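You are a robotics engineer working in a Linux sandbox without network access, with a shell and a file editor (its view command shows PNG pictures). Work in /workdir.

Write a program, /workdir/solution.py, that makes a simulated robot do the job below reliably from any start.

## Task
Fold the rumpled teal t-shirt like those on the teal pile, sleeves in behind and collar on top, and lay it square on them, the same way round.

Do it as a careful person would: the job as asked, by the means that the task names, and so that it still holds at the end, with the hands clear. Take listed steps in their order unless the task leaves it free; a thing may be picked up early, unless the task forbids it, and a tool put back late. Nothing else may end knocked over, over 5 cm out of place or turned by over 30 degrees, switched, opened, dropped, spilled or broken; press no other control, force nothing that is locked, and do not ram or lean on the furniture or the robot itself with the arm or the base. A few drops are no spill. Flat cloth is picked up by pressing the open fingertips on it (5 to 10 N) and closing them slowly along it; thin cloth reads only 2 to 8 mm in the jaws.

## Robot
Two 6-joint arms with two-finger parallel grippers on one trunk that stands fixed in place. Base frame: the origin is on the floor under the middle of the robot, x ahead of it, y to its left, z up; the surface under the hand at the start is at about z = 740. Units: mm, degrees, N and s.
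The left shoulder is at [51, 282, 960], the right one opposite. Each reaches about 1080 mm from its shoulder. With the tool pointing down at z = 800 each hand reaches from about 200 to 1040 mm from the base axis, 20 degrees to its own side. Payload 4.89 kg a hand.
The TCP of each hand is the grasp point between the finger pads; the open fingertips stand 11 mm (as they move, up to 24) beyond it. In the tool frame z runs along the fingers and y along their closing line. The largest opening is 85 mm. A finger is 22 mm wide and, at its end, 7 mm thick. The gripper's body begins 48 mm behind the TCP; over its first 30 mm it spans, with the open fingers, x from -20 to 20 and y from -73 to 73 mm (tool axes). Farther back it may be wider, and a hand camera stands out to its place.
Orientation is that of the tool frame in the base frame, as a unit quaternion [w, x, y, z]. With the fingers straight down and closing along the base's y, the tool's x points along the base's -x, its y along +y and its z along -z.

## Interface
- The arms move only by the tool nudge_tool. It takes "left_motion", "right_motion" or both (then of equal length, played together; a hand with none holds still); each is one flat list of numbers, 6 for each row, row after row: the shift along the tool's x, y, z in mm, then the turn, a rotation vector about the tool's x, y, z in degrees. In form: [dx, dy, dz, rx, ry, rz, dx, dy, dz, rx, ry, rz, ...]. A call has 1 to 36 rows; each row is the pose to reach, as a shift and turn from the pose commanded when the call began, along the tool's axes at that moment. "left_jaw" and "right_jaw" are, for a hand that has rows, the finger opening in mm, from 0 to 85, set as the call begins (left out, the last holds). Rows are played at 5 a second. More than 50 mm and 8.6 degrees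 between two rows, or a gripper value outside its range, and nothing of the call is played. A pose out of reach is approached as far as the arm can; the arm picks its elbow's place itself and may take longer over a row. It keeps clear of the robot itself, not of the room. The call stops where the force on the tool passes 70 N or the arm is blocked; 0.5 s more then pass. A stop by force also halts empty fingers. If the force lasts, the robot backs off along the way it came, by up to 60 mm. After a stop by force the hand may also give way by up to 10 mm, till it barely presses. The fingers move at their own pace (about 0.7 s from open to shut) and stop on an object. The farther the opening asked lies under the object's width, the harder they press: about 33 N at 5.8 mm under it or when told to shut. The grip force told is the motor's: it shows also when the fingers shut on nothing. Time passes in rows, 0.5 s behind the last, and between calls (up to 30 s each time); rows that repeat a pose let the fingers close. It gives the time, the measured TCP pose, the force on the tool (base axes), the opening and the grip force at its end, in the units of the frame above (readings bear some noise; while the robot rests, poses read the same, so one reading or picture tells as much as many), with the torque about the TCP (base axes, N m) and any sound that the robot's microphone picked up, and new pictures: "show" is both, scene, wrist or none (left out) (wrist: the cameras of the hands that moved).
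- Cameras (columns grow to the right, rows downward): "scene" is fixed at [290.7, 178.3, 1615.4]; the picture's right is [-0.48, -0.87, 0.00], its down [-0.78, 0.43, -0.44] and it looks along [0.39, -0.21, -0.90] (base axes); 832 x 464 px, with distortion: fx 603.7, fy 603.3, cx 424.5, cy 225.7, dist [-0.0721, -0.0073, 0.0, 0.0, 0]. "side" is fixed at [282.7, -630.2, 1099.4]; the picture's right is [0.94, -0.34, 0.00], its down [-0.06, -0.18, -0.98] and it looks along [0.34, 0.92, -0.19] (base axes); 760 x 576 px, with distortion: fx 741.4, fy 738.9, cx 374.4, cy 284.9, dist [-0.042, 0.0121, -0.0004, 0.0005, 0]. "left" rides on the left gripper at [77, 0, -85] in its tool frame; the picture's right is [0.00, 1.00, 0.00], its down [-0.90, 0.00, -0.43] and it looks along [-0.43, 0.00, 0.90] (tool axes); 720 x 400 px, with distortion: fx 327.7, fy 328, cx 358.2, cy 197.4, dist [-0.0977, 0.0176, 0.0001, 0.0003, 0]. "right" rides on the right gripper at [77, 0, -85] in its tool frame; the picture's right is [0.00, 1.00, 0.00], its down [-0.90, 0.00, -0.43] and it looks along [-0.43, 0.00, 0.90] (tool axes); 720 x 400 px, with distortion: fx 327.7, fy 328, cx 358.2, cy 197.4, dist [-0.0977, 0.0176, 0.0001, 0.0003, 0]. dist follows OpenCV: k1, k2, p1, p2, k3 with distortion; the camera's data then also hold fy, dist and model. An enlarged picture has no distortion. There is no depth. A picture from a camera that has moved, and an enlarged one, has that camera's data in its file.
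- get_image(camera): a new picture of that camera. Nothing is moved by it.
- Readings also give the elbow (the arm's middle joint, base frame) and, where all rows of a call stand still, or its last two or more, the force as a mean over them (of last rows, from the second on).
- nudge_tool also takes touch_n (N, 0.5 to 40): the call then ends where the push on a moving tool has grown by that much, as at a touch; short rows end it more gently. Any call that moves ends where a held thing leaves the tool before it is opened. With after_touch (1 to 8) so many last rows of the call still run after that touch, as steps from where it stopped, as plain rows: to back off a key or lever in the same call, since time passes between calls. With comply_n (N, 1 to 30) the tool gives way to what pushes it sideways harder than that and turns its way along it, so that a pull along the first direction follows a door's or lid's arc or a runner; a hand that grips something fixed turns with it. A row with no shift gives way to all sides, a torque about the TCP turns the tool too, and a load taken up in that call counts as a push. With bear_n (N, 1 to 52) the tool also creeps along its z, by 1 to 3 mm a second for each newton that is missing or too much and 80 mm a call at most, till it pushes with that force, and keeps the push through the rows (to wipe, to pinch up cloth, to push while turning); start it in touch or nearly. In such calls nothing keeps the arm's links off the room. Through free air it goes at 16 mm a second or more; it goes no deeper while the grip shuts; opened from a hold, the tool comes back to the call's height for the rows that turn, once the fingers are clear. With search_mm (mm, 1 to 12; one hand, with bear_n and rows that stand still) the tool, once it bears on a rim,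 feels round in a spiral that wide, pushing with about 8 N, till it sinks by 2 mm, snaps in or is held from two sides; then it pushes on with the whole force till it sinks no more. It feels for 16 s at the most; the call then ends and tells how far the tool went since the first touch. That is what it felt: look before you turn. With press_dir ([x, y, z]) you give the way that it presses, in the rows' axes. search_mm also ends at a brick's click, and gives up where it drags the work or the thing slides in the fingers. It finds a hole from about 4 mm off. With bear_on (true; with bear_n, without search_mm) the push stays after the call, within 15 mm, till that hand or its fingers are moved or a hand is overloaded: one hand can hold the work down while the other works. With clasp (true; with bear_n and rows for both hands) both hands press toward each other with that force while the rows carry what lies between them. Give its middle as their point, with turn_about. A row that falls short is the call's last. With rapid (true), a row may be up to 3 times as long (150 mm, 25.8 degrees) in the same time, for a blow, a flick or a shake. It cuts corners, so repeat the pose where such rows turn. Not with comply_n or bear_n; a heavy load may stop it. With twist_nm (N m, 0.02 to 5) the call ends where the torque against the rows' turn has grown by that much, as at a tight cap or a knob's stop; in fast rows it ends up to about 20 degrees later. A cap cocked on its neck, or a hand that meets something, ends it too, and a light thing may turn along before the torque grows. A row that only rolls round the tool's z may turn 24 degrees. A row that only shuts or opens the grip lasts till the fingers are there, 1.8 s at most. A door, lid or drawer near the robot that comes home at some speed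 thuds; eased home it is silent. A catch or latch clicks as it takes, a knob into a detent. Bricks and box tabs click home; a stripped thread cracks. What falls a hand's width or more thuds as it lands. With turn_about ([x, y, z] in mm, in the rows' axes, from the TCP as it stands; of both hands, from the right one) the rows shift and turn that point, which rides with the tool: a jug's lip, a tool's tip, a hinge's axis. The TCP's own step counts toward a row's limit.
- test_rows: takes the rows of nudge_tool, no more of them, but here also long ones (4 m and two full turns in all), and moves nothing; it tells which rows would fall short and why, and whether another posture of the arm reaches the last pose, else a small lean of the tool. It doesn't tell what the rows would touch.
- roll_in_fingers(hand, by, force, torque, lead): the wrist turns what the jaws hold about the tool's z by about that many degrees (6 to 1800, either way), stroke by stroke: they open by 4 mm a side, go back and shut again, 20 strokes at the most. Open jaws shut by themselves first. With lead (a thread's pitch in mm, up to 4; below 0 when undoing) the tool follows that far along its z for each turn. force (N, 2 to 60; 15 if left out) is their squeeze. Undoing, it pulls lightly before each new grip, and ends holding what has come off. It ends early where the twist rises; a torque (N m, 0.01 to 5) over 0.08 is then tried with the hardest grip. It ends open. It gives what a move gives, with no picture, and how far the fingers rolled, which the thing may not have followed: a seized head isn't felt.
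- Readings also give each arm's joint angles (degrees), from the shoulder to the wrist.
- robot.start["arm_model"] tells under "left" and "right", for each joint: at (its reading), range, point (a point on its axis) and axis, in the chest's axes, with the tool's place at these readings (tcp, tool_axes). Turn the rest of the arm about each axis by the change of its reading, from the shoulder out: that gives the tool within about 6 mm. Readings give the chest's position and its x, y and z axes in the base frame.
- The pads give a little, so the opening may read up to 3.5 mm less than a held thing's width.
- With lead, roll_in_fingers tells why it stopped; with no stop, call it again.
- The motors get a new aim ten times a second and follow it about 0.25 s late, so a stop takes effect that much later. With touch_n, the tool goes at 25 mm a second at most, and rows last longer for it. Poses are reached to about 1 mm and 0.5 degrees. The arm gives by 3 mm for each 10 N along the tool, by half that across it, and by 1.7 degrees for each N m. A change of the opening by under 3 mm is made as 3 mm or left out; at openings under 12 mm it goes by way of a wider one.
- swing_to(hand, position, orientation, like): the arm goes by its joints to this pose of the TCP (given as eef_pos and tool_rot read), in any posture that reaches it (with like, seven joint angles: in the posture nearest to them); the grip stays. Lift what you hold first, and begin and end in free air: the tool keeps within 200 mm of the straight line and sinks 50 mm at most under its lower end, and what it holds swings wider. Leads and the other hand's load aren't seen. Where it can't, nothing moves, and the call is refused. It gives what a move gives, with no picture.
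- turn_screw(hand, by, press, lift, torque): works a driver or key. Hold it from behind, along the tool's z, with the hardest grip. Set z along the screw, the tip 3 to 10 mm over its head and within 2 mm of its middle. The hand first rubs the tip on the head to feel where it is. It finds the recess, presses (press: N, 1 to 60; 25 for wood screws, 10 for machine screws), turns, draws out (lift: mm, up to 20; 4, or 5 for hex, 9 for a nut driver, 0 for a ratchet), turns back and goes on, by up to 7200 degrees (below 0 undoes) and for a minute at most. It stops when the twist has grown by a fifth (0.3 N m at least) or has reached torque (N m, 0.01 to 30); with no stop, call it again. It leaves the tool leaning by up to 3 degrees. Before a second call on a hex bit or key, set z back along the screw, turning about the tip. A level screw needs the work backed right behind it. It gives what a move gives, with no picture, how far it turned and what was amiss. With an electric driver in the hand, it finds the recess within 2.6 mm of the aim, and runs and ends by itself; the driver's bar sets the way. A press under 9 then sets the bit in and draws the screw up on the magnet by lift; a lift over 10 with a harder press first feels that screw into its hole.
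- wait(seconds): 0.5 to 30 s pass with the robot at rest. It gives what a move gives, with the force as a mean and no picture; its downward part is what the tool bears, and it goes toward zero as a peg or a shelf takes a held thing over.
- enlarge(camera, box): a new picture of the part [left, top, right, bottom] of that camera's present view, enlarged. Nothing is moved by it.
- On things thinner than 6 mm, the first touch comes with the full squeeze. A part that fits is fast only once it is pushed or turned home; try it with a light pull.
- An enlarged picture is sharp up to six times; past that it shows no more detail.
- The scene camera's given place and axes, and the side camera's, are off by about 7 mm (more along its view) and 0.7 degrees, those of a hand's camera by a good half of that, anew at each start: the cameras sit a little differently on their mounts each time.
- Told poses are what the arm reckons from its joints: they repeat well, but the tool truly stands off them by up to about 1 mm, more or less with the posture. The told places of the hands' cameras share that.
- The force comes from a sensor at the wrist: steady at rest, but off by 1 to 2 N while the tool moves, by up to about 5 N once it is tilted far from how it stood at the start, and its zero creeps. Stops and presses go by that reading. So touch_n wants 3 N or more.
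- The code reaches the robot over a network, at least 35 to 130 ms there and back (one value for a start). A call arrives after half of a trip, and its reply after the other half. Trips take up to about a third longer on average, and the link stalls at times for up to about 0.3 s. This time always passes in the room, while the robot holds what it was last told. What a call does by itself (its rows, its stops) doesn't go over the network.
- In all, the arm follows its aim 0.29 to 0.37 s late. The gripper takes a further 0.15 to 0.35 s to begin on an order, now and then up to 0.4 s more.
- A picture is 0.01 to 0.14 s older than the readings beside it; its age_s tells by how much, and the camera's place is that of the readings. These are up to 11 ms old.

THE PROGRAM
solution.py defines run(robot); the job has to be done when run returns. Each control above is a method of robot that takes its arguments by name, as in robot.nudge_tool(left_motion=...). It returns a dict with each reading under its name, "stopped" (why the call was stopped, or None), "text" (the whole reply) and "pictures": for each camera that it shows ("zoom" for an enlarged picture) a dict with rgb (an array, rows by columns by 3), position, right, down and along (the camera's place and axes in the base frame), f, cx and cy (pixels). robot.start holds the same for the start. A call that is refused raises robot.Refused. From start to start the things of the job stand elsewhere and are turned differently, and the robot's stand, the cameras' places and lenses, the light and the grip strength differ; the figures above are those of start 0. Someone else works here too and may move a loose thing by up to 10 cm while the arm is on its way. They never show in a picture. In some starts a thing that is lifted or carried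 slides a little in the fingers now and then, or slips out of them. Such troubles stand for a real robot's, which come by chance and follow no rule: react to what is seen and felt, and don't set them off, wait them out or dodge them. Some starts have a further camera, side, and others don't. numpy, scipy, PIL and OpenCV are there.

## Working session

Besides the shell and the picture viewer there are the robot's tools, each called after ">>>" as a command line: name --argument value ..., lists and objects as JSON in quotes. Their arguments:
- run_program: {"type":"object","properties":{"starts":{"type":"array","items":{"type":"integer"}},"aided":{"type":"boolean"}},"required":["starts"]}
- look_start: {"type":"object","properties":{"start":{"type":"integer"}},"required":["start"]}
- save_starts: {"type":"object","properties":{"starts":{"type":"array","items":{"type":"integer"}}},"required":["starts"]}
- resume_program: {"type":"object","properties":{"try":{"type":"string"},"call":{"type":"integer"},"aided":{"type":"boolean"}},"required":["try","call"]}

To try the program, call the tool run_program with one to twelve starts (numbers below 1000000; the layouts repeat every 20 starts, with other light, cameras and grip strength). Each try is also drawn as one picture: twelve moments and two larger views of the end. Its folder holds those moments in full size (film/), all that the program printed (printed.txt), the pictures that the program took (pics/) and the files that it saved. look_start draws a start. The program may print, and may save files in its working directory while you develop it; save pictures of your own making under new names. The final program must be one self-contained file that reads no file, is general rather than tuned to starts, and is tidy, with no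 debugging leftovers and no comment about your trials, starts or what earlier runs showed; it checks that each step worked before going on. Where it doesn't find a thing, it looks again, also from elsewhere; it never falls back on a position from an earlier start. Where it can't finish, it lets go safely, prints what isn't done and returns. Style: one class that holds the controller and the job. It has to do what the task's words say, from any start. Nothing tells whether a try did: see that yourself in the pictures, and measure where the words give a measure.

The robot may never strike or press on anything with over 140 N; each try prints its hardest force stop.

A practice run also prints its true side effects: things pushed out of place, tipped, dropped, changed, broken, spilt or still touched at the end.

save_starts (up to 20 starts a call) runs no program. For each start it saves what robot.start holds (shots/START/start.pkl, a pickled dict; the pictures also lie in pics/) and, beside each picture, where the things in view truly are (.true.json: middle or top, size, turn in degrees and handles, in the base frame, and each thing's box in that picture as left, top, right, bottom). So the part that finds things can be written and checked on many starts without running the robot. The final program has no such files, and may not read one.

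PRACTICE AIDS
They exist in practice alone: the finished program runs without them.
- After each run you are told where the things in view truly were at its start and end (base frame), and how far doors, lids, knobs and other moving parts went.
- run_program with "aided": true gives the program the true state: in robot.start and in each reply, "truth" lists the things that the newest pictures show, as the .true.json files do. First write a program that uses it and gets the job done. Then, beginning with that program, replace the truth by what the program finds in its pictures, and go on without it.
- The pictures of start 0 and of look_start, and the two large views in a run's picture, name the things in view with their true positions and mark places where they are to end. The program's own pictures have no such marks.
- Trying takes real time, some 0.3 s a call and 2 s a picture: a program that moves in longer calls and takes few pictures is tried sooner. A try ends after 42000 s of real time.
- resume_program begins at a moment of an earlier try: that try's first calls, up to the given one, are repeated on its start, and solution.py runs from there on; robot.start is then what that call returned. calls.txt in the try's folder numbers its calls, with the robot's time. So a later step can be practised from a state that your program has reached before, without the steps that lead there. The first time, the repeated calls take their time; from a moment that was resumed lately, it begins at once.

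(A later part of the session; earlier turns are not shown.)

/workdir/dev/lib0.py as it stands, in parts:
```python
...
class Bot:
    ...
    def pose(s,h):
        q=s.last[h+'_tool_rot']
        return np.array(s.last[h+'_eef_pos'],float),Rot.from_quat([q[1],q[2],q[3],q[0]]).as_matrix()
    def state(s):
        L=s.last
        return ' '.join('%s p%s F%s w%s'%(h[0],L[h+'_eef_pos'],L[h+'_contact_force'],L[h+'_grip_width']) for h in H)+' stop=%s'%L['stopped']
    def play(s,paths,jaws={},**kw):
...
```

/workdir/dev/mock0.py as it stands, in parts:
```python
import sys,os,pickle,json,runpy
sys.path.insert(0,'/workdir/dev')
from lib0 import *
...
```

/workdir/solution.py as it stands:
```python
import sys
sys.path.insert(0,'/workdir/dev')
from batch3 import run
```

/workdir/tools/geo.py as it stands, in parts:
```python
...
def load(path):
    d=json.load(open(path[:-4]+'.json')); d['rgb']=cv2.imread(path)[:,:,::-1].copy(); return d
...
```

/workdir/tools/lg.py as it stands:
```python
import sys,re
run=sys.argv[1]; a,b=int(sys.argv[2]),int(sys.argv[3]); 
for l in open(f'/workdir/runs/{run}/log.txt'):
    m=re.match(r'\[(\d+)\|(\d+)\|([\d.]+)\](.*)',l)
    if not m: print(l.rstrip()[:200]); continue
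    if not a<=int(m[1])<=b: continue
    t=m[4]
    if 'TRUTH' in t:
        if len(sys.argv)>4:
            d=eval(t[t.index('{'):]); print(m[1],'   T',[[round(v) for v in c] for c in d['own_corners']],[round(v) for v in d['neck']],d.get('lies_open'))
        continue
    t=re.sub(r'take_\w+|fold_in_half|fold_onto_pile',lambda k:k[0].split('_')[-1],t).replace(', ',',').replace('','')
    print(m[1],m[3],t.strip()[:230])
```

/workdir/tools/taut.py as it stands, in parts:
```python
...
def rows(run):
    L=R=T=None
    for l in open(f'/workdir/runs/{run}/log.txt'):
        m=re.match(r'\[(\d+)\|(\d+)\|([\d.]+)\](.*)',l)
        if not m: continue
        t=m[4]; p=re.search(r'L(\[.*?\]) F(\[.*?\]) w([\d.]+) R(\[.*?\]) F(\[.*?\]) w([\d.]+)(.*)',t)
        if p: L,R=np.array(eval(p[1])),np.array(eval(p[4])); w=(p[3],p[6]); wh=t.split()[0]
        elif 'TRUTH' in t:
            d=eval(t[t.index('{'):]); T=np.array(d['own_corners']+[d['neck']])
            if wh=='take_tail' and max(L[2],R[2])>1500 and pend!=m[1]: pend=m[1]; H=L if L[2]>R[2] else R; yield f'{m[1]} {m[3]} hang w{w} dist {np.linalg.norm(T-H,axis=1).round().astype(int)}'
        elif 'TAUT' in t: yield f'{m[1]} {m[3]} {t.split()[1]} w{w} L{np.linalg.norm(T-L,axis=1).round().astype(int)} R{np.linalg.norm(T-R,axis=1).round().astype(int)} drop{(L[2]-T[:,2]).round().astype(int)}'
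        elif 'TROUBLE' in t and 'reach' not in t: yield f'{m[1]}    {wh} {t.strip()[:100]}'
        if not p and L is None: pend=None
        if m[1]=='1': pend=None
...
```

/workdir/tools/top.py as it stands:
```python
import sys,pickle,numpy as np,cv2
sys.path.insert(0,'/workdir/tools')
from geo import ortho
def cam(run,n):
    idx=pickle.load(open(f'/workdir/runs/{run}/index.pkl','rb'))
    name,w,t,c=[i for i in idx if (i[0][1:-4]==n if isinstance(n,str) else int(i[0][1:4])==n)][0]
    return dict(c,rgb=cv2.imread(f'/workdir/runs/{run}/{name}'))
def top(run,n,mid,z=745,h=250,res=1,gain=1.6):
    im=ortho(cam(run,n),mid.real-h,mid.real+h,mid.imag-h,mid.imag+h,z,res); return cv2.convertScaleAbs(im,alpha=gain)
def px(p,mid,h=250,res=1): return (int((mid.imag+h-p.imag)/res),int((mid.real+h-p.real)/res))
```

View /workdir/view/a.png

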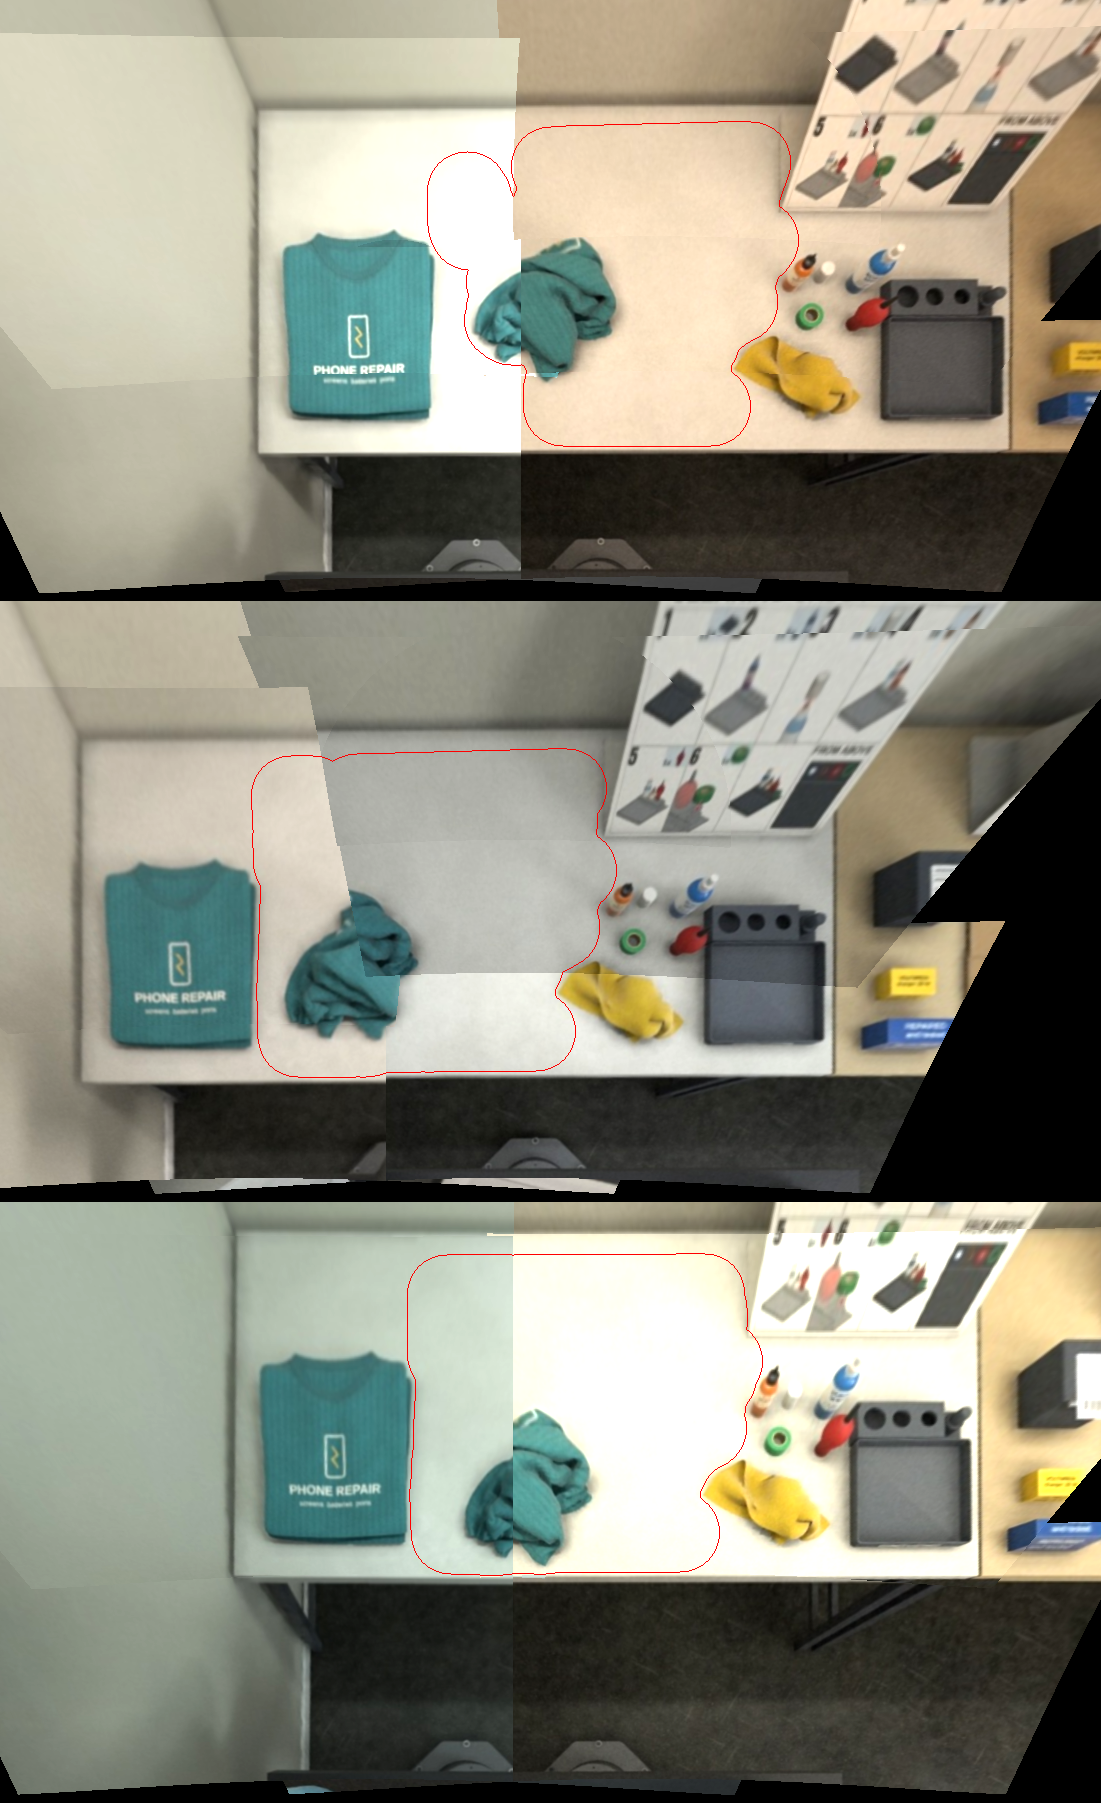

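```bash
cd /workdir; for r in 005_start0 006_start5 004_start0 004_start5; do echo == $r; head -c 900 runs/$r/printed.txt; echo; tail -n 3 runs/$r/calls.txt | cut -c1-150; stat -c '%y' runs/$r/solution.py runs/$r/film.png; done; python3 tools/lg.py 009_start60 39 45 | cut -c1-260;  python3 tools/lg.py 009_start67 38 44 | cut -c1-260; python3 tools/lg.py 009_start66 46 52 | cut -c1-260
```

```text
== 005_start0
begin 2411
end 2421

5 3.1 s get_image
6 3.3 s get_image
7 3.6 s get_image
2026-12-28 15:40:04.423944695 +0000
1970-01-01 00:00:00.000000000 +0000
== 006_start5
begin 2484
end 2492

5 3.9 s get_image
6 4.0 s get_image
7 4.1 s get_image
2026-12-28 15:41:15.724142605 +0000
1970-01-01 00:00:00.000000000 +0000
== 004_start0
begun after 72.14819145202637 {'w': 40, 'bear': False, 'yaw': 0, 'top': False, 'step': 85, 'air': False, 'probe': False, 'sleeve': False}
[0|0.0] T [[587.0, 97.0, 742.0], [644.0, 37.0, 742.0], [631.0, -55.0, 741.0], [664.0, 143.0, 741.0]] [776.0, -69.0, 742.0] 0.14
[7|2.5] l p[429.6, 329.9, 1050.2] F[1.0, 0.4, -1.4] w85.3 r p[774.9, -67.8, 899.4] F[-0.4, 1.0, -0.4] w45.2 stop=None
[75|3.9] l p[429.7, 329.8, 1050.0] F[1.2, 0.0, -1.7] w85.3 r p[777.6, -69.1, 773.6] F[-0.1, 0.4, 0.5] w45.6 stop=None
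[420|7.6] l p[429.7, 329.8, 1050.0] F[1.5, 0.4, -1.6] w85.3 r p[777.4, -69.4, 773.4] F[0.6, 1.1, 0.9] w6.1 stop=None
[634|11.0] l p[430.1, 330.1, 1049.8] F[1.3, 0.0, -1.5] w85.3 r p[598.7, 63.4, 1559.0] F[2.8, 0.9, 0.6] w5.4 stop=None
[634|11.0] T [[603.0, 69.0, 995.0], [506.0, 72.0, 1022.0], [647.0, 11.0, 1285.0], [694.0, 116.0, 1252.0]] [658.0, 58.0, 1482.0] 0.09
[645|11.0] [{'name': 'teal t-s
20 46.6 s get_image
21 46.8 s enlarge
22 46.9 s enlarge
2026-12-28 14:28:29.911010068 +0000
1970-01-01 00:00:00.000000000 +0000
== 004_start5
begun after 2.180387020111084 {'w': 25, 'bear': False, 'yaw': 0, 'top': False, 'step': 85, 'air': False, 'probe': False, 'sleeve': False}
[0|0.0] T [[461.0, 0.0, 742.0], [543.0, -2.0, 742.0], [600.0, -76.0, 741.0], [482.0, 87.0, 741.0]] [712.0, 17.0, 742.0] 0.14
[11|3.5] l p[430.2, 330.0, 1049.8] F[1.7, 0.1, 0.3] w85.3 r p[711.9, 16.8, 899.9] F[0.2, -0.2, 0.4] w45.1 stop=None
[115|4.8] l p[430.2, 330.2, 1049.8] F[1.6, -0.1, 0.2] w85.3 r p[711.8, 16.9, 773.1] F[0.7, 0.5, 2.4] w45.6 stop=None
[443|8.0] l p[430.1, 330.1, 1049.9] F[1.6, -0.1, 0.2] w85.3 r p[711.6, 16.5, 773.1] F[0.1, -0.2, 3.0] w8.1 stop=None
[706|12.1] l p[430.2, 330.1, 1049.8] F[1.6, 0.0, 0.0] w85.3 r p[597.2, 61.0, 1558.8] F[-1.1, 0.4, -0.3] w7.6 stop=None
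[706|12.1] T [[617.0, 49.0, 999.0], [580.0, 3.0, 1004.0], [666.0, 56.0, 1222.0], [571.0, 138.0, 1279.0]] [585.0, 94.0, 1473.0] 0.08
[715|12.1] [{'name': 'teal t-shirt',
20 42.3 s get_image
21 42.4 s enlarge
22 42.5 s enlarge
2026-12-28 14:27:19.947597628 +0000
1970-01-01 00:00:00.000000000 +0000
41 68.7 lay_out L[1001,203,1047] F[0,-4,2] w2.8 R[1019,-485,1047] F[1,2,0] w3.7
44 70.2 lay_out L[1004,141,980] F[1,-1,2] w2.8 R[1020,-417,1028] F[-2,-3,13] w3.7 stopped in row 3 (right hand): the force on the tool passed its limit at 112 N (the readings are from after the stop); the commanded pose is now the measure
44 70.2 TROUBLE stopped in row 3 (right hand): the force on the tool passed its limit at 112 N (the readings are from after the stop); the commanded pose is now the measured one
40 64.7 lay_out L[1009,310,1051] F[2,-3,-2] w3.9 R[1015,-497,1050] F[0,3,-1] w3.6
43 66.3 lay_out L[1008,204,974] F[0,0,0] w3.6 R[1014,-372,1020] F[-1,0,5] w3.6 stopped in row 4 (right hand): the force on the tool passed its limit at 78 N (the readings are from after the stop); the commanded pose is now the measured on
43 66.3 TROUBLE stopped in row 4 (right hand): the force on the tool passed its limit at 78 N (the readings are from after the stop); the commanded pose is now the measured one
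48 80.9 lay_out/release L[1062,272,911] F[-1,1,1] w3.2 R[1017,-180,963] F[1,1,2] w45.2
49 83.1 lay_out/see_end L[1062,272,911] F[0,0,1] w3.2 R[671,-7,1252] F[0,0,0] w40.5
50 84.3 lay_out/see_end L[1062,272,910] F[-1,1,0] w3.2 R[729,-42,1265] F[1,1,1] w40.5
50 84.3 end (993-276j) expected (830+51j)
50 84.3 fit 7.5 (1286+44j) 176
51 86.3 lay_out/second/corners L[1062,272,911] F[-1,0,1] w3.2 R[929,-286,1012] F[0,1,0] w40.5
51 86.3 corner (991-270j) 7
52 87.5 lay_out/second/corners/pinch L[1062,272,910] F[-1,1,1] w3.2 R[985,-274,892] F[0,0,1] w40.5 stopped in row 2 (right hand): the force on the tool passed its limit at 70 N (the readings are from after the stop); the commanded pose is
52 87.5 TROUBLE stopped in row 2 (right hand): the force on the tool passed its limit at 70 N (the readings are from after the stop); the commanded pose is now the measured one
```

```bash
cd /workdir; head -c 700 runs/002_start4/printed.txt; echo; grep -oP '^\[\d+\|[\d.]+\]' runs/003_start4/printed.txt | uniq | head -20 | tr '\n' ' '; cat > /tmp/a.py <<'E'
import sys,re,pickle,numpy as np,cv2,glob
sys.path.insert(0,'/workdir/dev'); sys.path.insert(0,'/workdir/tools')
from top import *
tiles=[]
for run in sorted(glob.glob('runs/009_*')):
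    run=run[5:]
    start,calls=pickle.load(open(f'runs/{run}/calls.pkl','rb'))
    idx=pickle.load(open(f'runs/{run}/index.pkl','rb'))
    name=[i[0] for i in idx if 'take_heap/take_corners' in i[1]][0]; n=int(name[1:4]); hand=name[5:-4]
    T=[t for t in start['truth'] if t['name']=='teal t-shirt'][0]
    C=[complex(*c[:2]) for c in T['own_corners']]
    k,o=[(k,o) for nm,k,o in calls[n:] if k.get(hand+'_jaw')==0][0]
    g=complex(*o[hand+'_eef_pos'][:2]); 
    from scipy.spatial.transform import Rotation as R
    y=R.from_quat(np.roll(o[hand+'_tool_rot'],-1)).apply([0,1,0]); y=complex(*y[:2])
    h=120;res=.5
    im=top(run,name[1:-4],C[0],h=h,res=res,gain=1.8)
    for i,c in enumerate(C): p=px(c,C[0],h,res); cv2.circle(im,p,4,(0,0,255),-1); cv2.putText(im,str(i),p,0,.7,(0,0,255),2)
    for s in(1,-1): cv2.line(im,px(g+s*20*y+11j*y,C[0],h,res),px(g+s*20*y-11j*y,C[0],h,res),(0,255,255),3)
    cv2.putText(im,run[4:]+' w%.1f'%o[hand+'_grip_width'],(5,20),0,.7,(255,0,0),2); tiles.append(im)
cv2.imwrite('view/a.png',np.vstack([np.hstack(tiles[i:i+4]) for i in(0,4,8)]))
E
python3 /tmp/a.py
```

```text
/workdir/runs/002_start4 dict_keys(['stopped', 'text', 't', 'left_eef_pos', 'left_tool_rot', 'left_contact_force', 'left_torque', 'left_grip_width', 'left_grip_force', 'left_joint angles', 'left_elbow', 'right_eef_pos', 'right_tool_rot', 'right_contact_force', 'right_torque', 'right_grip_width', 'right_grip_force', 'right_joint angles', 'right_elbow', 'chest position', 'chest axes', 'truth', 'pictures', 'arm_model'])
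{'name': 'teal t-shirt', 'centre': [526.0, 4.0, 779.0], 'corners': [[655.0, -58.0, 743.0], [491.0, 164.0, 753.0], [384.0, 18.0, 745.0], [515.0, -123.0, 786.0]], 'top_z': 852.0, 'own_corners': [[439.0, 105.0, 742.0], [495.0, 44.0, 742.0], [480.0, -48.0, 741.0], [518.0, 149.0, 741
[4|1.7] [5|1.7] [6|1.7] [7|1.7] [11|3.8] [136|8.6] [141|8.6] [145|8.6] [347|12.2] [613|14.1] [915|16.8] [923|16.8] [1038|17.9] Traceback (most recent call last):
  File "/tmp/a.py", line 7, in <module>
    start,calls=pickle.load(open(f'runs/{run}/calls.pkl','rb'))
                            ~~~~^^^^^^^^^^^^^^^^^^^^^^^^^^^^^^
FileNotFoundError: [Errno 2] No such file or directory: 'runs/009_start63/calls.pkl'
```

View /workdir/view/a.png

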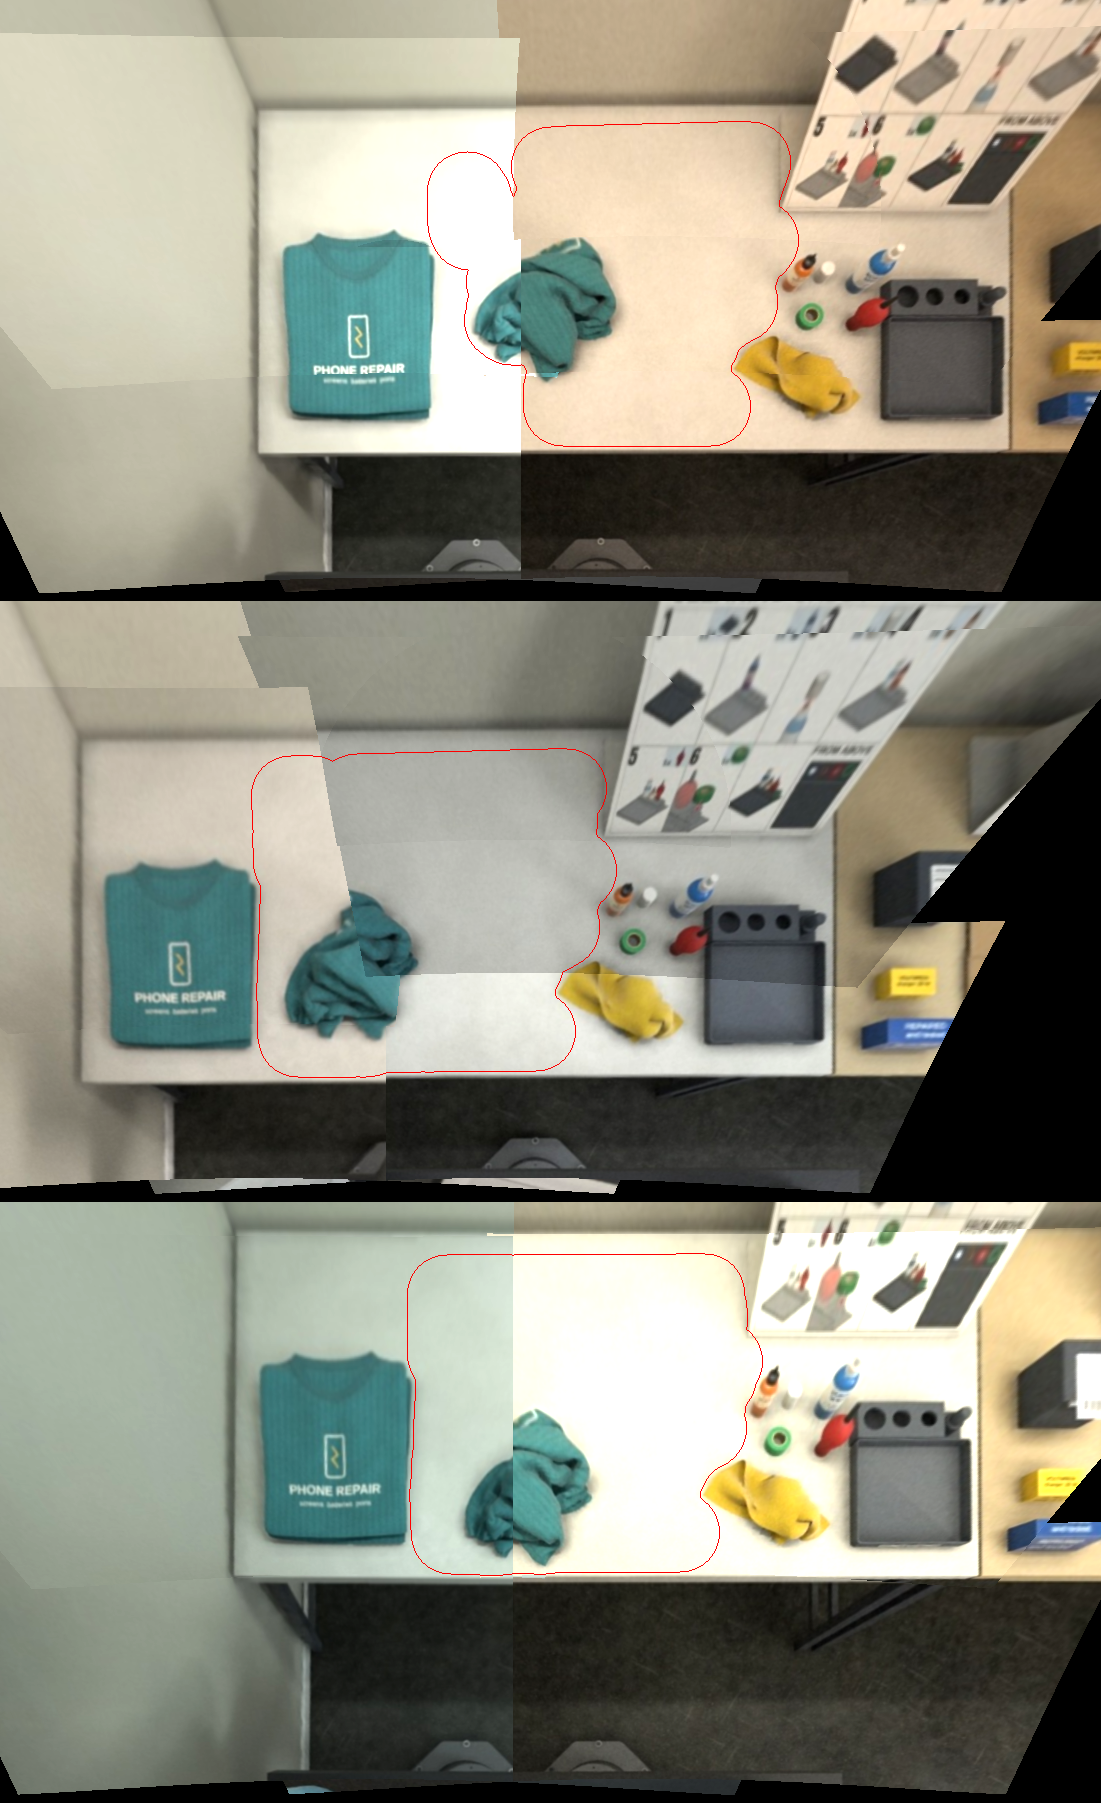

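```bash
cd /workdir; ls runs/009_*/calls.pkl | wc -l; sed -i "s|for run in sorted(glob.glob('runs/009_\*')):|for run in sorted(glob.glob('runs/009_*/calls.pkl')):|; s|run=run\[5:\]|run=run[5:-10]|; s|^cv2.imwrite.*|tiles+=[0*tiles[0]]*(12-len(tiles)); cv2.imwrite('view/a.png',np.vstack([np.hstack(tiles[i:i+4]) for i in(0,4,8) if tiles[i].any()]))|" /tmp/a.py; python3 /tmp/a.py
```

```text
8
```

View /workdir/view/a.png

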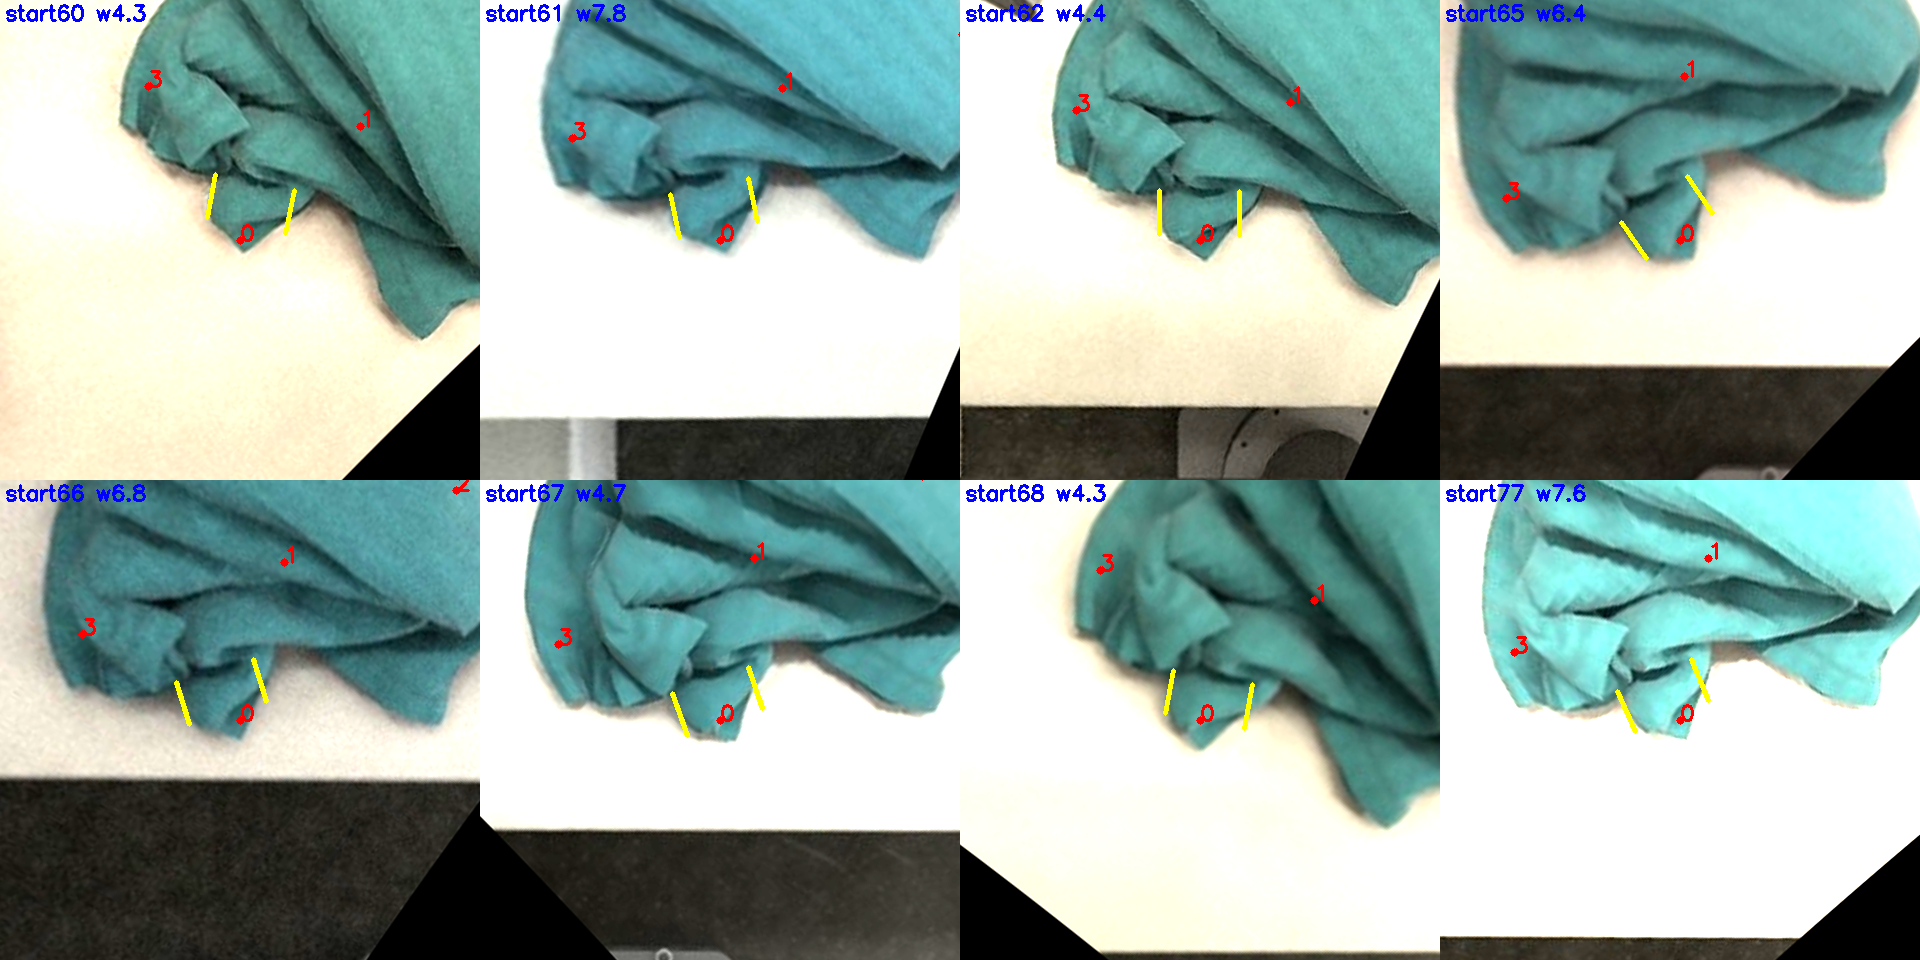

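```bash
cd /workdir; grep -n "def fold_in_half" -A62 dev/core_b2.py | cut -c1-170; grep -n "half\|TRUTH" runs/008_start19/log.txt | tail -n 42 | cut -c1-330 | sed -e "s/'centre.*'own_corners'//" | tail -n 42; ls runs/008_start19 | tr '\n' ' '
```

```text
648:    def fold_in_half(self, near, heading):
649-        """Lifts the shirt by its shoulders and lays the chest over the hem; returns its frame."""
650-        points, lettering, heading = self.measure_shirt(near, heading, heading)
651-        sense = np.sign(heading.real)
652-        grips = {}
653-        for hand in HANDS:
654-            across = sense * SIDE[hand] * SHOULDER_GRIP
655-            grips[hand] = (lettering + heading * complex(self.shoulder_edge(points, across) - 20, across), sense * heading)
656-        self.pinch(grips)
657-        span = abs(grips['left'][0] - grips['right'][0]) - OPENING
658-        fold = -self.folded_length() / 2
659-        way = self.half_fold_way(fold)
660-        reaches = [(hand, along + 0.5j * sense * SIDE[hand] * span, height) for hand in HANDS for along, height in way[1:]]
661-        reaches += [(hand, point, 0) for hand, point in self.side_grips(self.folded_length()).items()]
662-        wanted = self.pile['heading'] * turn(-self.work_side * (80 - 30 * sense))
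663-        origin, heading = self.plan(rectangle(fold - 30, 50 - fold, 200), reaches, wanted, 40)
664-        stages = self.abreast(origin, heading, way, span, sense)
665-        self.move(*self.hoist(stages[0]), speed=400, ramp=0.6, rest=2)
666-        self.check_grip(*HANDS)
667-        self.move(*stages[1:], speed=250, ramp=0.4)
668-        self.release(*HANDS)
669-        return origin, heading
670-
671-    def shoulder_edge(self, points, across):
672-        return self.edges(points, across)[1]
673-
674-    def half_fold_way(self, fold):
675-        end = -fold - GRIP_TO_COLLAR
676-        chest = end - fold
677-        hem = fold + HEM_TO_GRIP - chest - 12
678-        return ((hem + 40, HEM_TO_GRIP + 45), (hem - 90, HEM_TO_GRIP - 40), (fold - 35, chest + 25),
679-                (fold - 10, chest - 15), (end - 40, 75), (end, 60), (end, 32))
680-
681-    def folded_length(self):
682-        return self.pile['length'] + 8
683-
684-    def side_grips(self, length):
685-        """Where the hands hold the line of a side fold, in the frame of the half-folded shirt."""
686-        across = 1j * self.work_side * (self.pile['width'] / 2 - 3)
687-        ends = (length / 2 - 68 + across, -length / 2 + 28 + across)
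688-
689-        def farthest(hands):
690-            return max(abs(self.pile['middle'] + self.pile['heading'] * np.conj(end) - self.shoulder[hand])
691-                       for hand, end in zip(hands, ends))
692-
693-        return dict(zip(min(HANDS, HANDS[::-1], key=farthest), ends))
694-
695-    def fold_onto_pile(self, near, heading):
696-        """Lifts the half-folded shirt along one side fold and lays it on the pile, sides under."""
697-        self.find_pile_again()
698-        points, lettering, heading = self.measure_shirt(near, heading, 1j * heading)
699-        fold = np.median([self.edges(points, across)[0] for across in range(-120, 121, 20)])
700-        collar = points.real[abs(points.imag) < 130].max()
701-        middle = lettering + heading * (fold + collar) / 2
702-        self.check_half(collar - fold)
703-        grips = self.side_grips(collar - fold)
704-        self.side_pinch({hand: (middle + heading * point, heading) for hand, point in grips.items()})
705-        twists = {hand: self.stop_of(hand)[2] / heading for hand in HANDS}
706-        stages = self.side_stages(grips, twists, self.pile['middle'], self.pile['heading'], self.pile_top)
707-        self.move(*self.hoist(stages[0]), speed=400, ramp=0.6, rest=2)
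708-        self.check_grip(*HANDS)
709-        self.move(*stages[1:], speed=250, ramp=0.4)
710-        self.release(*HANDS, opening=35)
83:[62|4732|96.0]    TRUTH {: [[490.0, -137.0, 862.0], [427.0, 51.0, 1218.0], [392.0, -236.0, 957.0], [508.0, -230.0, 961.0]], 'lies_open': 0.12, 'neck': [5
84:[63|4740|96.0]    TRUTH {: [[501.0, -136.0, 864.0], [428.0, 49.0, 1218.0], [396.0, -236.0, 956.0], [513.0, -227.0, 962.0]], 'lies_open': 0.12, 'neck': [5
86:[64|4911|99.0]    TRUTH {: [[596.0, -110.0, 742.0], [738.0, 56.0, 918.0], [598.0, -228.0, 741.0], [732.0, -190.0, 741.0]], 'lies_open': 0.2, 'neck': [793.0,
87:[65|4921|99.0]    TRUTH {: [[596.0, -110.0, 742.0], [739.0, 55.0, 918.0], [598.0, -228.0, 741.0], [732.0, -190.0, 741.0]], 'lies_open': 0.2, 'neck': [793.0,
88:[66|4931|99.0]    TRUTH {: [[596.0, -110.0, 742.0], [738.0, 55.0, 918.0], [598.0, -228.0, 741.0], [732.0, -190.0, 741.0]], 'lies_open': 0.2, 'neck': [793.0,
92:[67|5055|101.3]    TRUTH {: [[609.0, -100.0, 742.0], [896.0, 53.0, 806.0], [625.0, -197.0, 742.0], [749.0, -186.0, 741.0]], 'lies_open': 0.33, 'neck': [794.
93:[68|5063|101.3]    TRUTH {: [[609.0, -100.0, 742.0], [896.0, 54.0, 805.0], [625.0, -197.0, 742.0], [749.0, -186.0, 741.0]], 'lies_open': 0.33, 'neck': [794.
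94:[69|5072|101.3]    TRUTH {: [[609.0, -100.0, 742.0], [896.0, 53.0, 805.0], [625.0, -197.0, 742.0], [749.0, -186.0, 741.0]], 'lies_open': 0.33, 'neck': [794.
96:[70|5176|103.5]    TRUTH {: [[609.0, -100.0, 742.0], [895.0, 56.0, 803.0], [631.0, -203.0, 742.0], [749.0, -186.0, 741.0]], 'lies_open': 0.35, 'neck': [796.
98:[71|5272|105.5]    TRUTH {: [[609.0, -100.0, 742.0], [894.0, 56.0, 803.0], [631.0, -203.0, 742.0], [749.0, -186.0, 741.0]], 'lies_open': 0.35, 'neck': [796.
102:[73|5443|108.8]    TRUTH {: [[610.0, -99.0, 742.0], [894.0, 56.0, 803.0], [631.0, -203.0, 742.0], [749.0, -186.0, 741.0]], 'lies_open': 0.35, 'neck': [796.
105:[75|5613|112.1]    TRUTH {: [[606.0, -98.0, 742.0], [889.0, 54.0, 808.0], [631.0, -202.0, 742.0], [749.0, -186.0, 741.0]], 'lies_open': 0.35, 'neck': [796.0
108:[76|5766|116.0]    TRUTH {: [[398.0, -284.0, 1434.0], [347.0, 63.0, 1400.0], [351.0, 177.0, 954.0], [422.0, -264.0, 902.0]], 'lies_open': 0.13, 'neck': [3
109:[77|5776|116.0]    TRUTH {: [[398.0, -284.0, 1434.0], [349.0, 62.0, 1399.0], [386.0, 164.0, 948.0], [426.0, -260.0, 903.0]], 'lies_open': 0.12, 'neck': [
110:[78|5784|116.0]    TRUTH {: [[399.0, -284.0, 1434.0], [347.0, 64.0, 1399.0], [423.0, 153.0, 948.0], [435.0, -263.0, 903.0]], 'lies_open': 0.13, 'neck': [4
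112:[79|5911|119.5]    TRUTH {: [[867.0, -276.0, 1042.0], [814.0, 69.0, 1001.0], [677.0, 125.0, 741.0], [606.0, -254.0, 741.0]], 'lies_open': 0.53, 'neck': [45
113:[80|5918|119.5]    TRUTH {: [[867.0, -276.0, 1043.0], [810.0, 73.0, 1003.0], [677.0, 125.0, 741.0], [606.0, -254.0, 741.0]], 'lies_open': 0.53, 'neck': [45
114:[81|5924|119.5]    TRUTH {: [[867.0, -276.0, 1042.0], [812.0, 70.0, 1002.0], [677.0, 125.0, 741.0], [606.0, -254.0, 741.0]], 'lies_open': 0.53, 'neck': [45
116:[82|6039|122.0]    TRUTH {: [[863.0, -261.0, 809.0], [862.0, 68.0, 765.0], [677.0, 125.0, 741.0], [606.0, -254.0, 741.0]], 'lies_open': 0.63, 'neck': [459.0,
117:[83|6046|122.0]    TRUTH {: [[863.0, -261.0, 809.0], [862.0, 68.0, 766.0], [677.0, 125.0, 741.0], [606.0, -254.0, 741.0]], 'lies_open': 0.63, 'neck': [459.0,
119:[85|6138|124.2]    TRUTH {: [[851.0, -269.0, 758.0], [864.0, 67.0, 760.0], [677.0, 125.0, 741.0], [606.0, -254.0, 741.0]], 'lies_open': 0.63, 'neck': [459.0,
120:[86|6147|126.6] fold_in_half/measure_shirt/look L[573, -40, 1284] F[0, 0, 0] w45.3 R[390, -361, 1161] F[0, 0, 0] w44.9  
124:[88|6156|129.0] fold_in_half/pinch L[561, 134, 833] F[0, -1, 0] w40.5 R[496, -241, 834] F[-1, 0, 0] w39.6  
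125:[89|6183|130.4] fold_in_half/pinch L[560, 134, 765] F[0, 1, 5] w40.5 R[496, -242, 764] F[-1, 0, 6] w40.0  
126:[90|6268|132.2] fold_in_half/pinch/shift L[558, 122, 767] F[0, -1, 8] w3.7 R[499, -229, 766] F[0, 0, 10] w3.7  
127:[90|6268|132.2]    TRUTH {: [[850.0, -269.0, 758.0], [864.0, 67.0, 760.0], [671.0, 123.0, 741.0], [606.0, -254.0, 741.0]], 'lies_open': 0.62, 'neck': [461.0,
129:[91|6463|136.6] fold_in_half L[810, 139, 1405] F[1, -1, 0] w3.7 R[472, 133, 1404] F[0, 0, 0] w3.2  
130:[91|6463|136.6]    TRUTH {: [[451.0, 74.0, 788.0], [894.0, 104.0, 803.0], [815.0, 149.0, 1268.0], [485.0, 148.0, 1249.0]], 'lies_open': 0.14, 'neck': [659.0,
131:[92|6470|136.6]    TRUTH {: [[451.0, 66.0, 788.0], [894.0, 109.0, 803.0], [814.0, 149.0, 1268.0], [486.0, 148.0, 1249.0]], 'lies_open': 0.15, 'neck': [659.0,
132:[93|6476|136.6]    TRUTH {: [[454.0, 59.0, 789.0], [891.0, 115.0, 803.0], [816.0, 147.0, 1267.0], [486.0, 149.0, 1250.0]], 'lies_open': 0.15, 'neck': [659.0
133:[94|6792|142.9] fold_in_half L[811, 96, 772] F[0, 0, 1] w3.2 R[470, 91, 773] F[0, -1, 2] w3.2  
134:[94|6792|142.9]    TRUTH {: [[439.0, 115.0, 752.0], [896.0, 79.0, 744.0], [805.0, -19.0, 744.0], [470.0, -21.0, 745.0]], 'lies_open': 0.43, 'neck': [648.0, 11
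135:[97|6972|146.4] fold_in_half/release L[811, 98, 842] F[0, 0, 1] w44.9 R[470, 90, 842] F[-1, 0, 0] w44.9  
136:[97|6972|146.4]    TRUTH {: [[438.0, 118.0, 752.0], [896.0, 79.0, 744.0], [805.0, -19.0, 745.0], [470.0, -21.0, 745.0]], 'lies_open': 0.44, 'neck': [647.0, 11
141:[101|6986|151.0]    half length 342 366
144:[103|7135|157.1]    TRUTH {: [[438.0, 118.0, 752.0], [897.0, 79.0, 745.0], [805.0, -19.0, 745.0], [470.0, -24.0, 745.0]], 'lies_open': 0.44, 'neck': [648.0, 1
146:[104|7465|162.3]    TRUTH {: [[467.0, 113.0, 752.0], [869.0, 87.0, 743.0], [798.0, -20.0, 745.0], [501.0, -32.0, 745.0]], 'lies_open': 0.39, 'neck': [682.0, 1
148:[105|7681|167.4]    TRUTH {: [[786.0, 212.0, 930.0], [771.0, 222.0, 1166.0], [723.0, 206.0, 1128.0], [666.0, 245.0, 803.0]], 'lies_open': 0.07, 'neck': [8
149:[106|7685|167.4]    TRUTH {: [[786.0, 209.0, 930.0], [771.0, 221.0, 1166.0], [723.0, 205.0, 1128.0], [666.0, 242.0, 803.0]], 'lies_open': 0.07, 'neck': [8
150:[107|7691|167.4]    TRUTH {: [[786.0, 210.0, 930.0], [771.0, 221.0, 1166.0], [723.0, 205.0, 1128.0], [666.0, 241.0, 803.0]], 'lies_open': 0.07, 'neck': [8
152:[108|7874|172.3]    TRUTH {: [[770.0, 425.0, 781.0], [759.0, 349.0, 790.0], [723.0, 388.0, 791.0], [645.0, 326.0, 781.0]], 'lies_open': 0.27, 'neck': [791.0, 3
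154:[111|7980|175.4]    TRUTH {: [[770.0, 425.0, 781.0], [759.0, 351.0, 791.0], [723.0, 389.0, 790.0], [645.0, 326.0, 781.0]], 'lies_open': 0.28, 'neck': [791.0, 3
calls.pkl calls.txt film.png index.pkl log.txt printed.txt solution.py state.pkl v001_left.jpg v001_right.jpg v002_left.jpg v002_right.jpg v003_left.jpg v003_right.jpg v005_left.jpg v013_left.jpg v015_left.jpg v017_left.jpg v019_right.jpg v025_side.jpg v026_scene.jpg v027_left.jpg v027_right.jpg v028_side.jpg v029_scene.jpg v034_side.jpg v035_scene.jpg v036_side.jpg v037_scene.jpg v041_side.jpg v042_scene.jpg v045_left.jpg v047_right.jpg v053_side.jpg v054_scene.jpg v055_left.jpg v055_right.jpg v056_side.jpg v057_scene.jpg v062_side.jpg v063_scene.jpg v064_left.jpg v064_right.jpg v065_side.jpg v066_scene.jpg v068_side.jpg v069_scene.jpg v071_right.jpg v077_side.jpg v078_scene.jpg v079_left.jpg v079_right.jpg v080_side.jpg v081_scene.jpg v083_side.jpg v084_scene.jpg v087_left.jpg v092_side.jpg v093_scene.jpg v095_side.jpg v096_scene.jpg v099_left.jpg v101_left.jpg v106_side.jpg v107_scene.jpg v109_side.jpg v110_scene.jpg v113_left.jpg v114_scene.jpg v115_side.jpg 
```

```bash
cd /workdir; python3 tools/lg.py 008_start19 90 111 T | cut -c1-170 | awk '!s[substr($0,5)]++' | head -30; python3 - <<'E'
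import sys; sys.path.insert(0,'/workdir/tools')
from top import *
import numpy as np,cv2
a=top('008_start19','101_left',650-20j,z=748,h=300,res=.8,gain=1.5)
b=top('008_start19','113_left',650+386j,z=790,h=300,res=.8,gain=1.5)
c=top('009_start66','134_scene',708+68j,z=748,h=300,res=.8,gain=1.7)
d=cv2.resize(cv2.imread('runs/008_start19/v092_side.jpg'),(750,750*576//760)); e=cv2.resize(cv2.imread('runs/008_start19/v095_side.jpg'),(750,750*576//760)); f=cv2.resize(cv2.imread('runs/008_start19/v115_side.jpg'),(750,750*576//760))
t=np.hstack([a,b,c]); u=np.hstack([d,e,f]); cv2.imwrite('view/a.png',np.vstack([t[:,:u.shape[1]],u]))
E
```

```text
90 132.2 half/pinch/shift L[558,122,767] F[0,-1,8] w3.7 R[499,-229,766] F[0,0,10] w3.7
90    T [[850, -269, 758], [864, 67, 760], [671, 123, 741], [606, -254, 741]] [461, -40, 742] 0.62
90 132.2 plan (644-28j) 92
91 136.6 half L[810,139,1405] F[1,-1,0] w3.7 R[472,133,1404] F[0,0,0] w3.2
91    T [[451, 74, 788], [894, 104, 803], [815, 149, 1268], [485, 148, 1249]] [659, 187, 1319] 0.14
92    T [[451, 66, 788], [894, 109, 803], [814, 149, 1268], [486, 148, 1249]] [659, 187, 1319] 0.15
93    T [[454, 59, 789], [891, 115, 803], [816, 147, 1267], [486, 149, 1250]] [659, 186, 1319] 0.15
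94 142.9 half L[811,96,772] F[0,0,1] w3.2 R[470,91,773] F[0,-1,2] w3.2
94    T [[439, 115, 752], [896, 79, 744], [805, -19, 744], [470, -21, 745]] [648, 117, 745] 0.43
97 146.4 half/release L[811,98,842] F[0,0,1] w44.9 R[470,90,842] F[-1,0,0] w44.9
97    T [[438, 118, 752], [896, 79, 744], [805, -19, 745], [470, -21, 745]] [647, 117, 745] 0.44
98 148.8 pile/find_pile_again/look L[582,383,1277] F[0,0,0] w44.9 R[390,-359,1161] F[0,0,0] w44.9
99 148.8 match (562+383j) 1.5 1.0
100 151.0 pile/measure_shirt/look L[554,-13,1277] F[1,0,0] w44.9 R[391,-360,1160] F[0,0,0] w44.9
101 151.0 match (648-100j) 89.0 0.96
101 151.0 half length 342 366
102 154.1 pile/pinch L[791,75,825] F[0,0,0] w80.7 R[785,-173,822] F[0,0,0] w80.7
103 157.1 pile/pinch L[790,76,758] F[-1,0,9] w80.5 R[786,-169,757] F[0,0,8] w80.0
103    T [[438, 118, 752], [897, 79, 745], [805, -19, 745], [470, -24, 745]] [648, 117, 745] 0.44
104 162.3 pile/pinch/shift L[791,76,768] F[-3,-1,30] w8.7 R[786,-168,768] F[-3,0,28] w7.1
104    T [[467, 113, 752], [869, 87, 743], [798, -20, 745], [501, -32, 745]] [682, 115, 744] 0.39
105 167.4 pile L[757,229,1283] F[0,0,0] w8.1 R[511,220,1286] F[0,0,0] w6.9
105    T [[786, 212, 930], [771, 222, 1166], [723, 206, 1128], [666, 245, 803]] [801, 227, 1145] 0.07
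106    T [[786, 209, 930], [771, 221, 1166], [723, 205, 1128], [666, 242, 803]] [801, 227, 1145] 0.07
107    T [[786, 210, 930], [771, 221, 1166], [723, 205, 1128], [666, 241, 803]] [801, 227, 1145] 0.07
108 172.3 pile L[755,252,821] F[1,1,1] w8.1 R[508,244,821] F[0,1,1] w6.9
108    T [[770, 425, 781], [759, 349, 790], [723, 388, 791], [645, 326, 781]] [791, 381, 784] 0.27
111 175.4 pile/release L[755,211,878] F[1,0,1] w34.7 R[509,204,878] F[0,1,0] w34.7
111    T [[770, 425, 781], [759, 351, 791], [723, 389, 790], [645, 326, 781]] [791, 382, 784] 0.28
```

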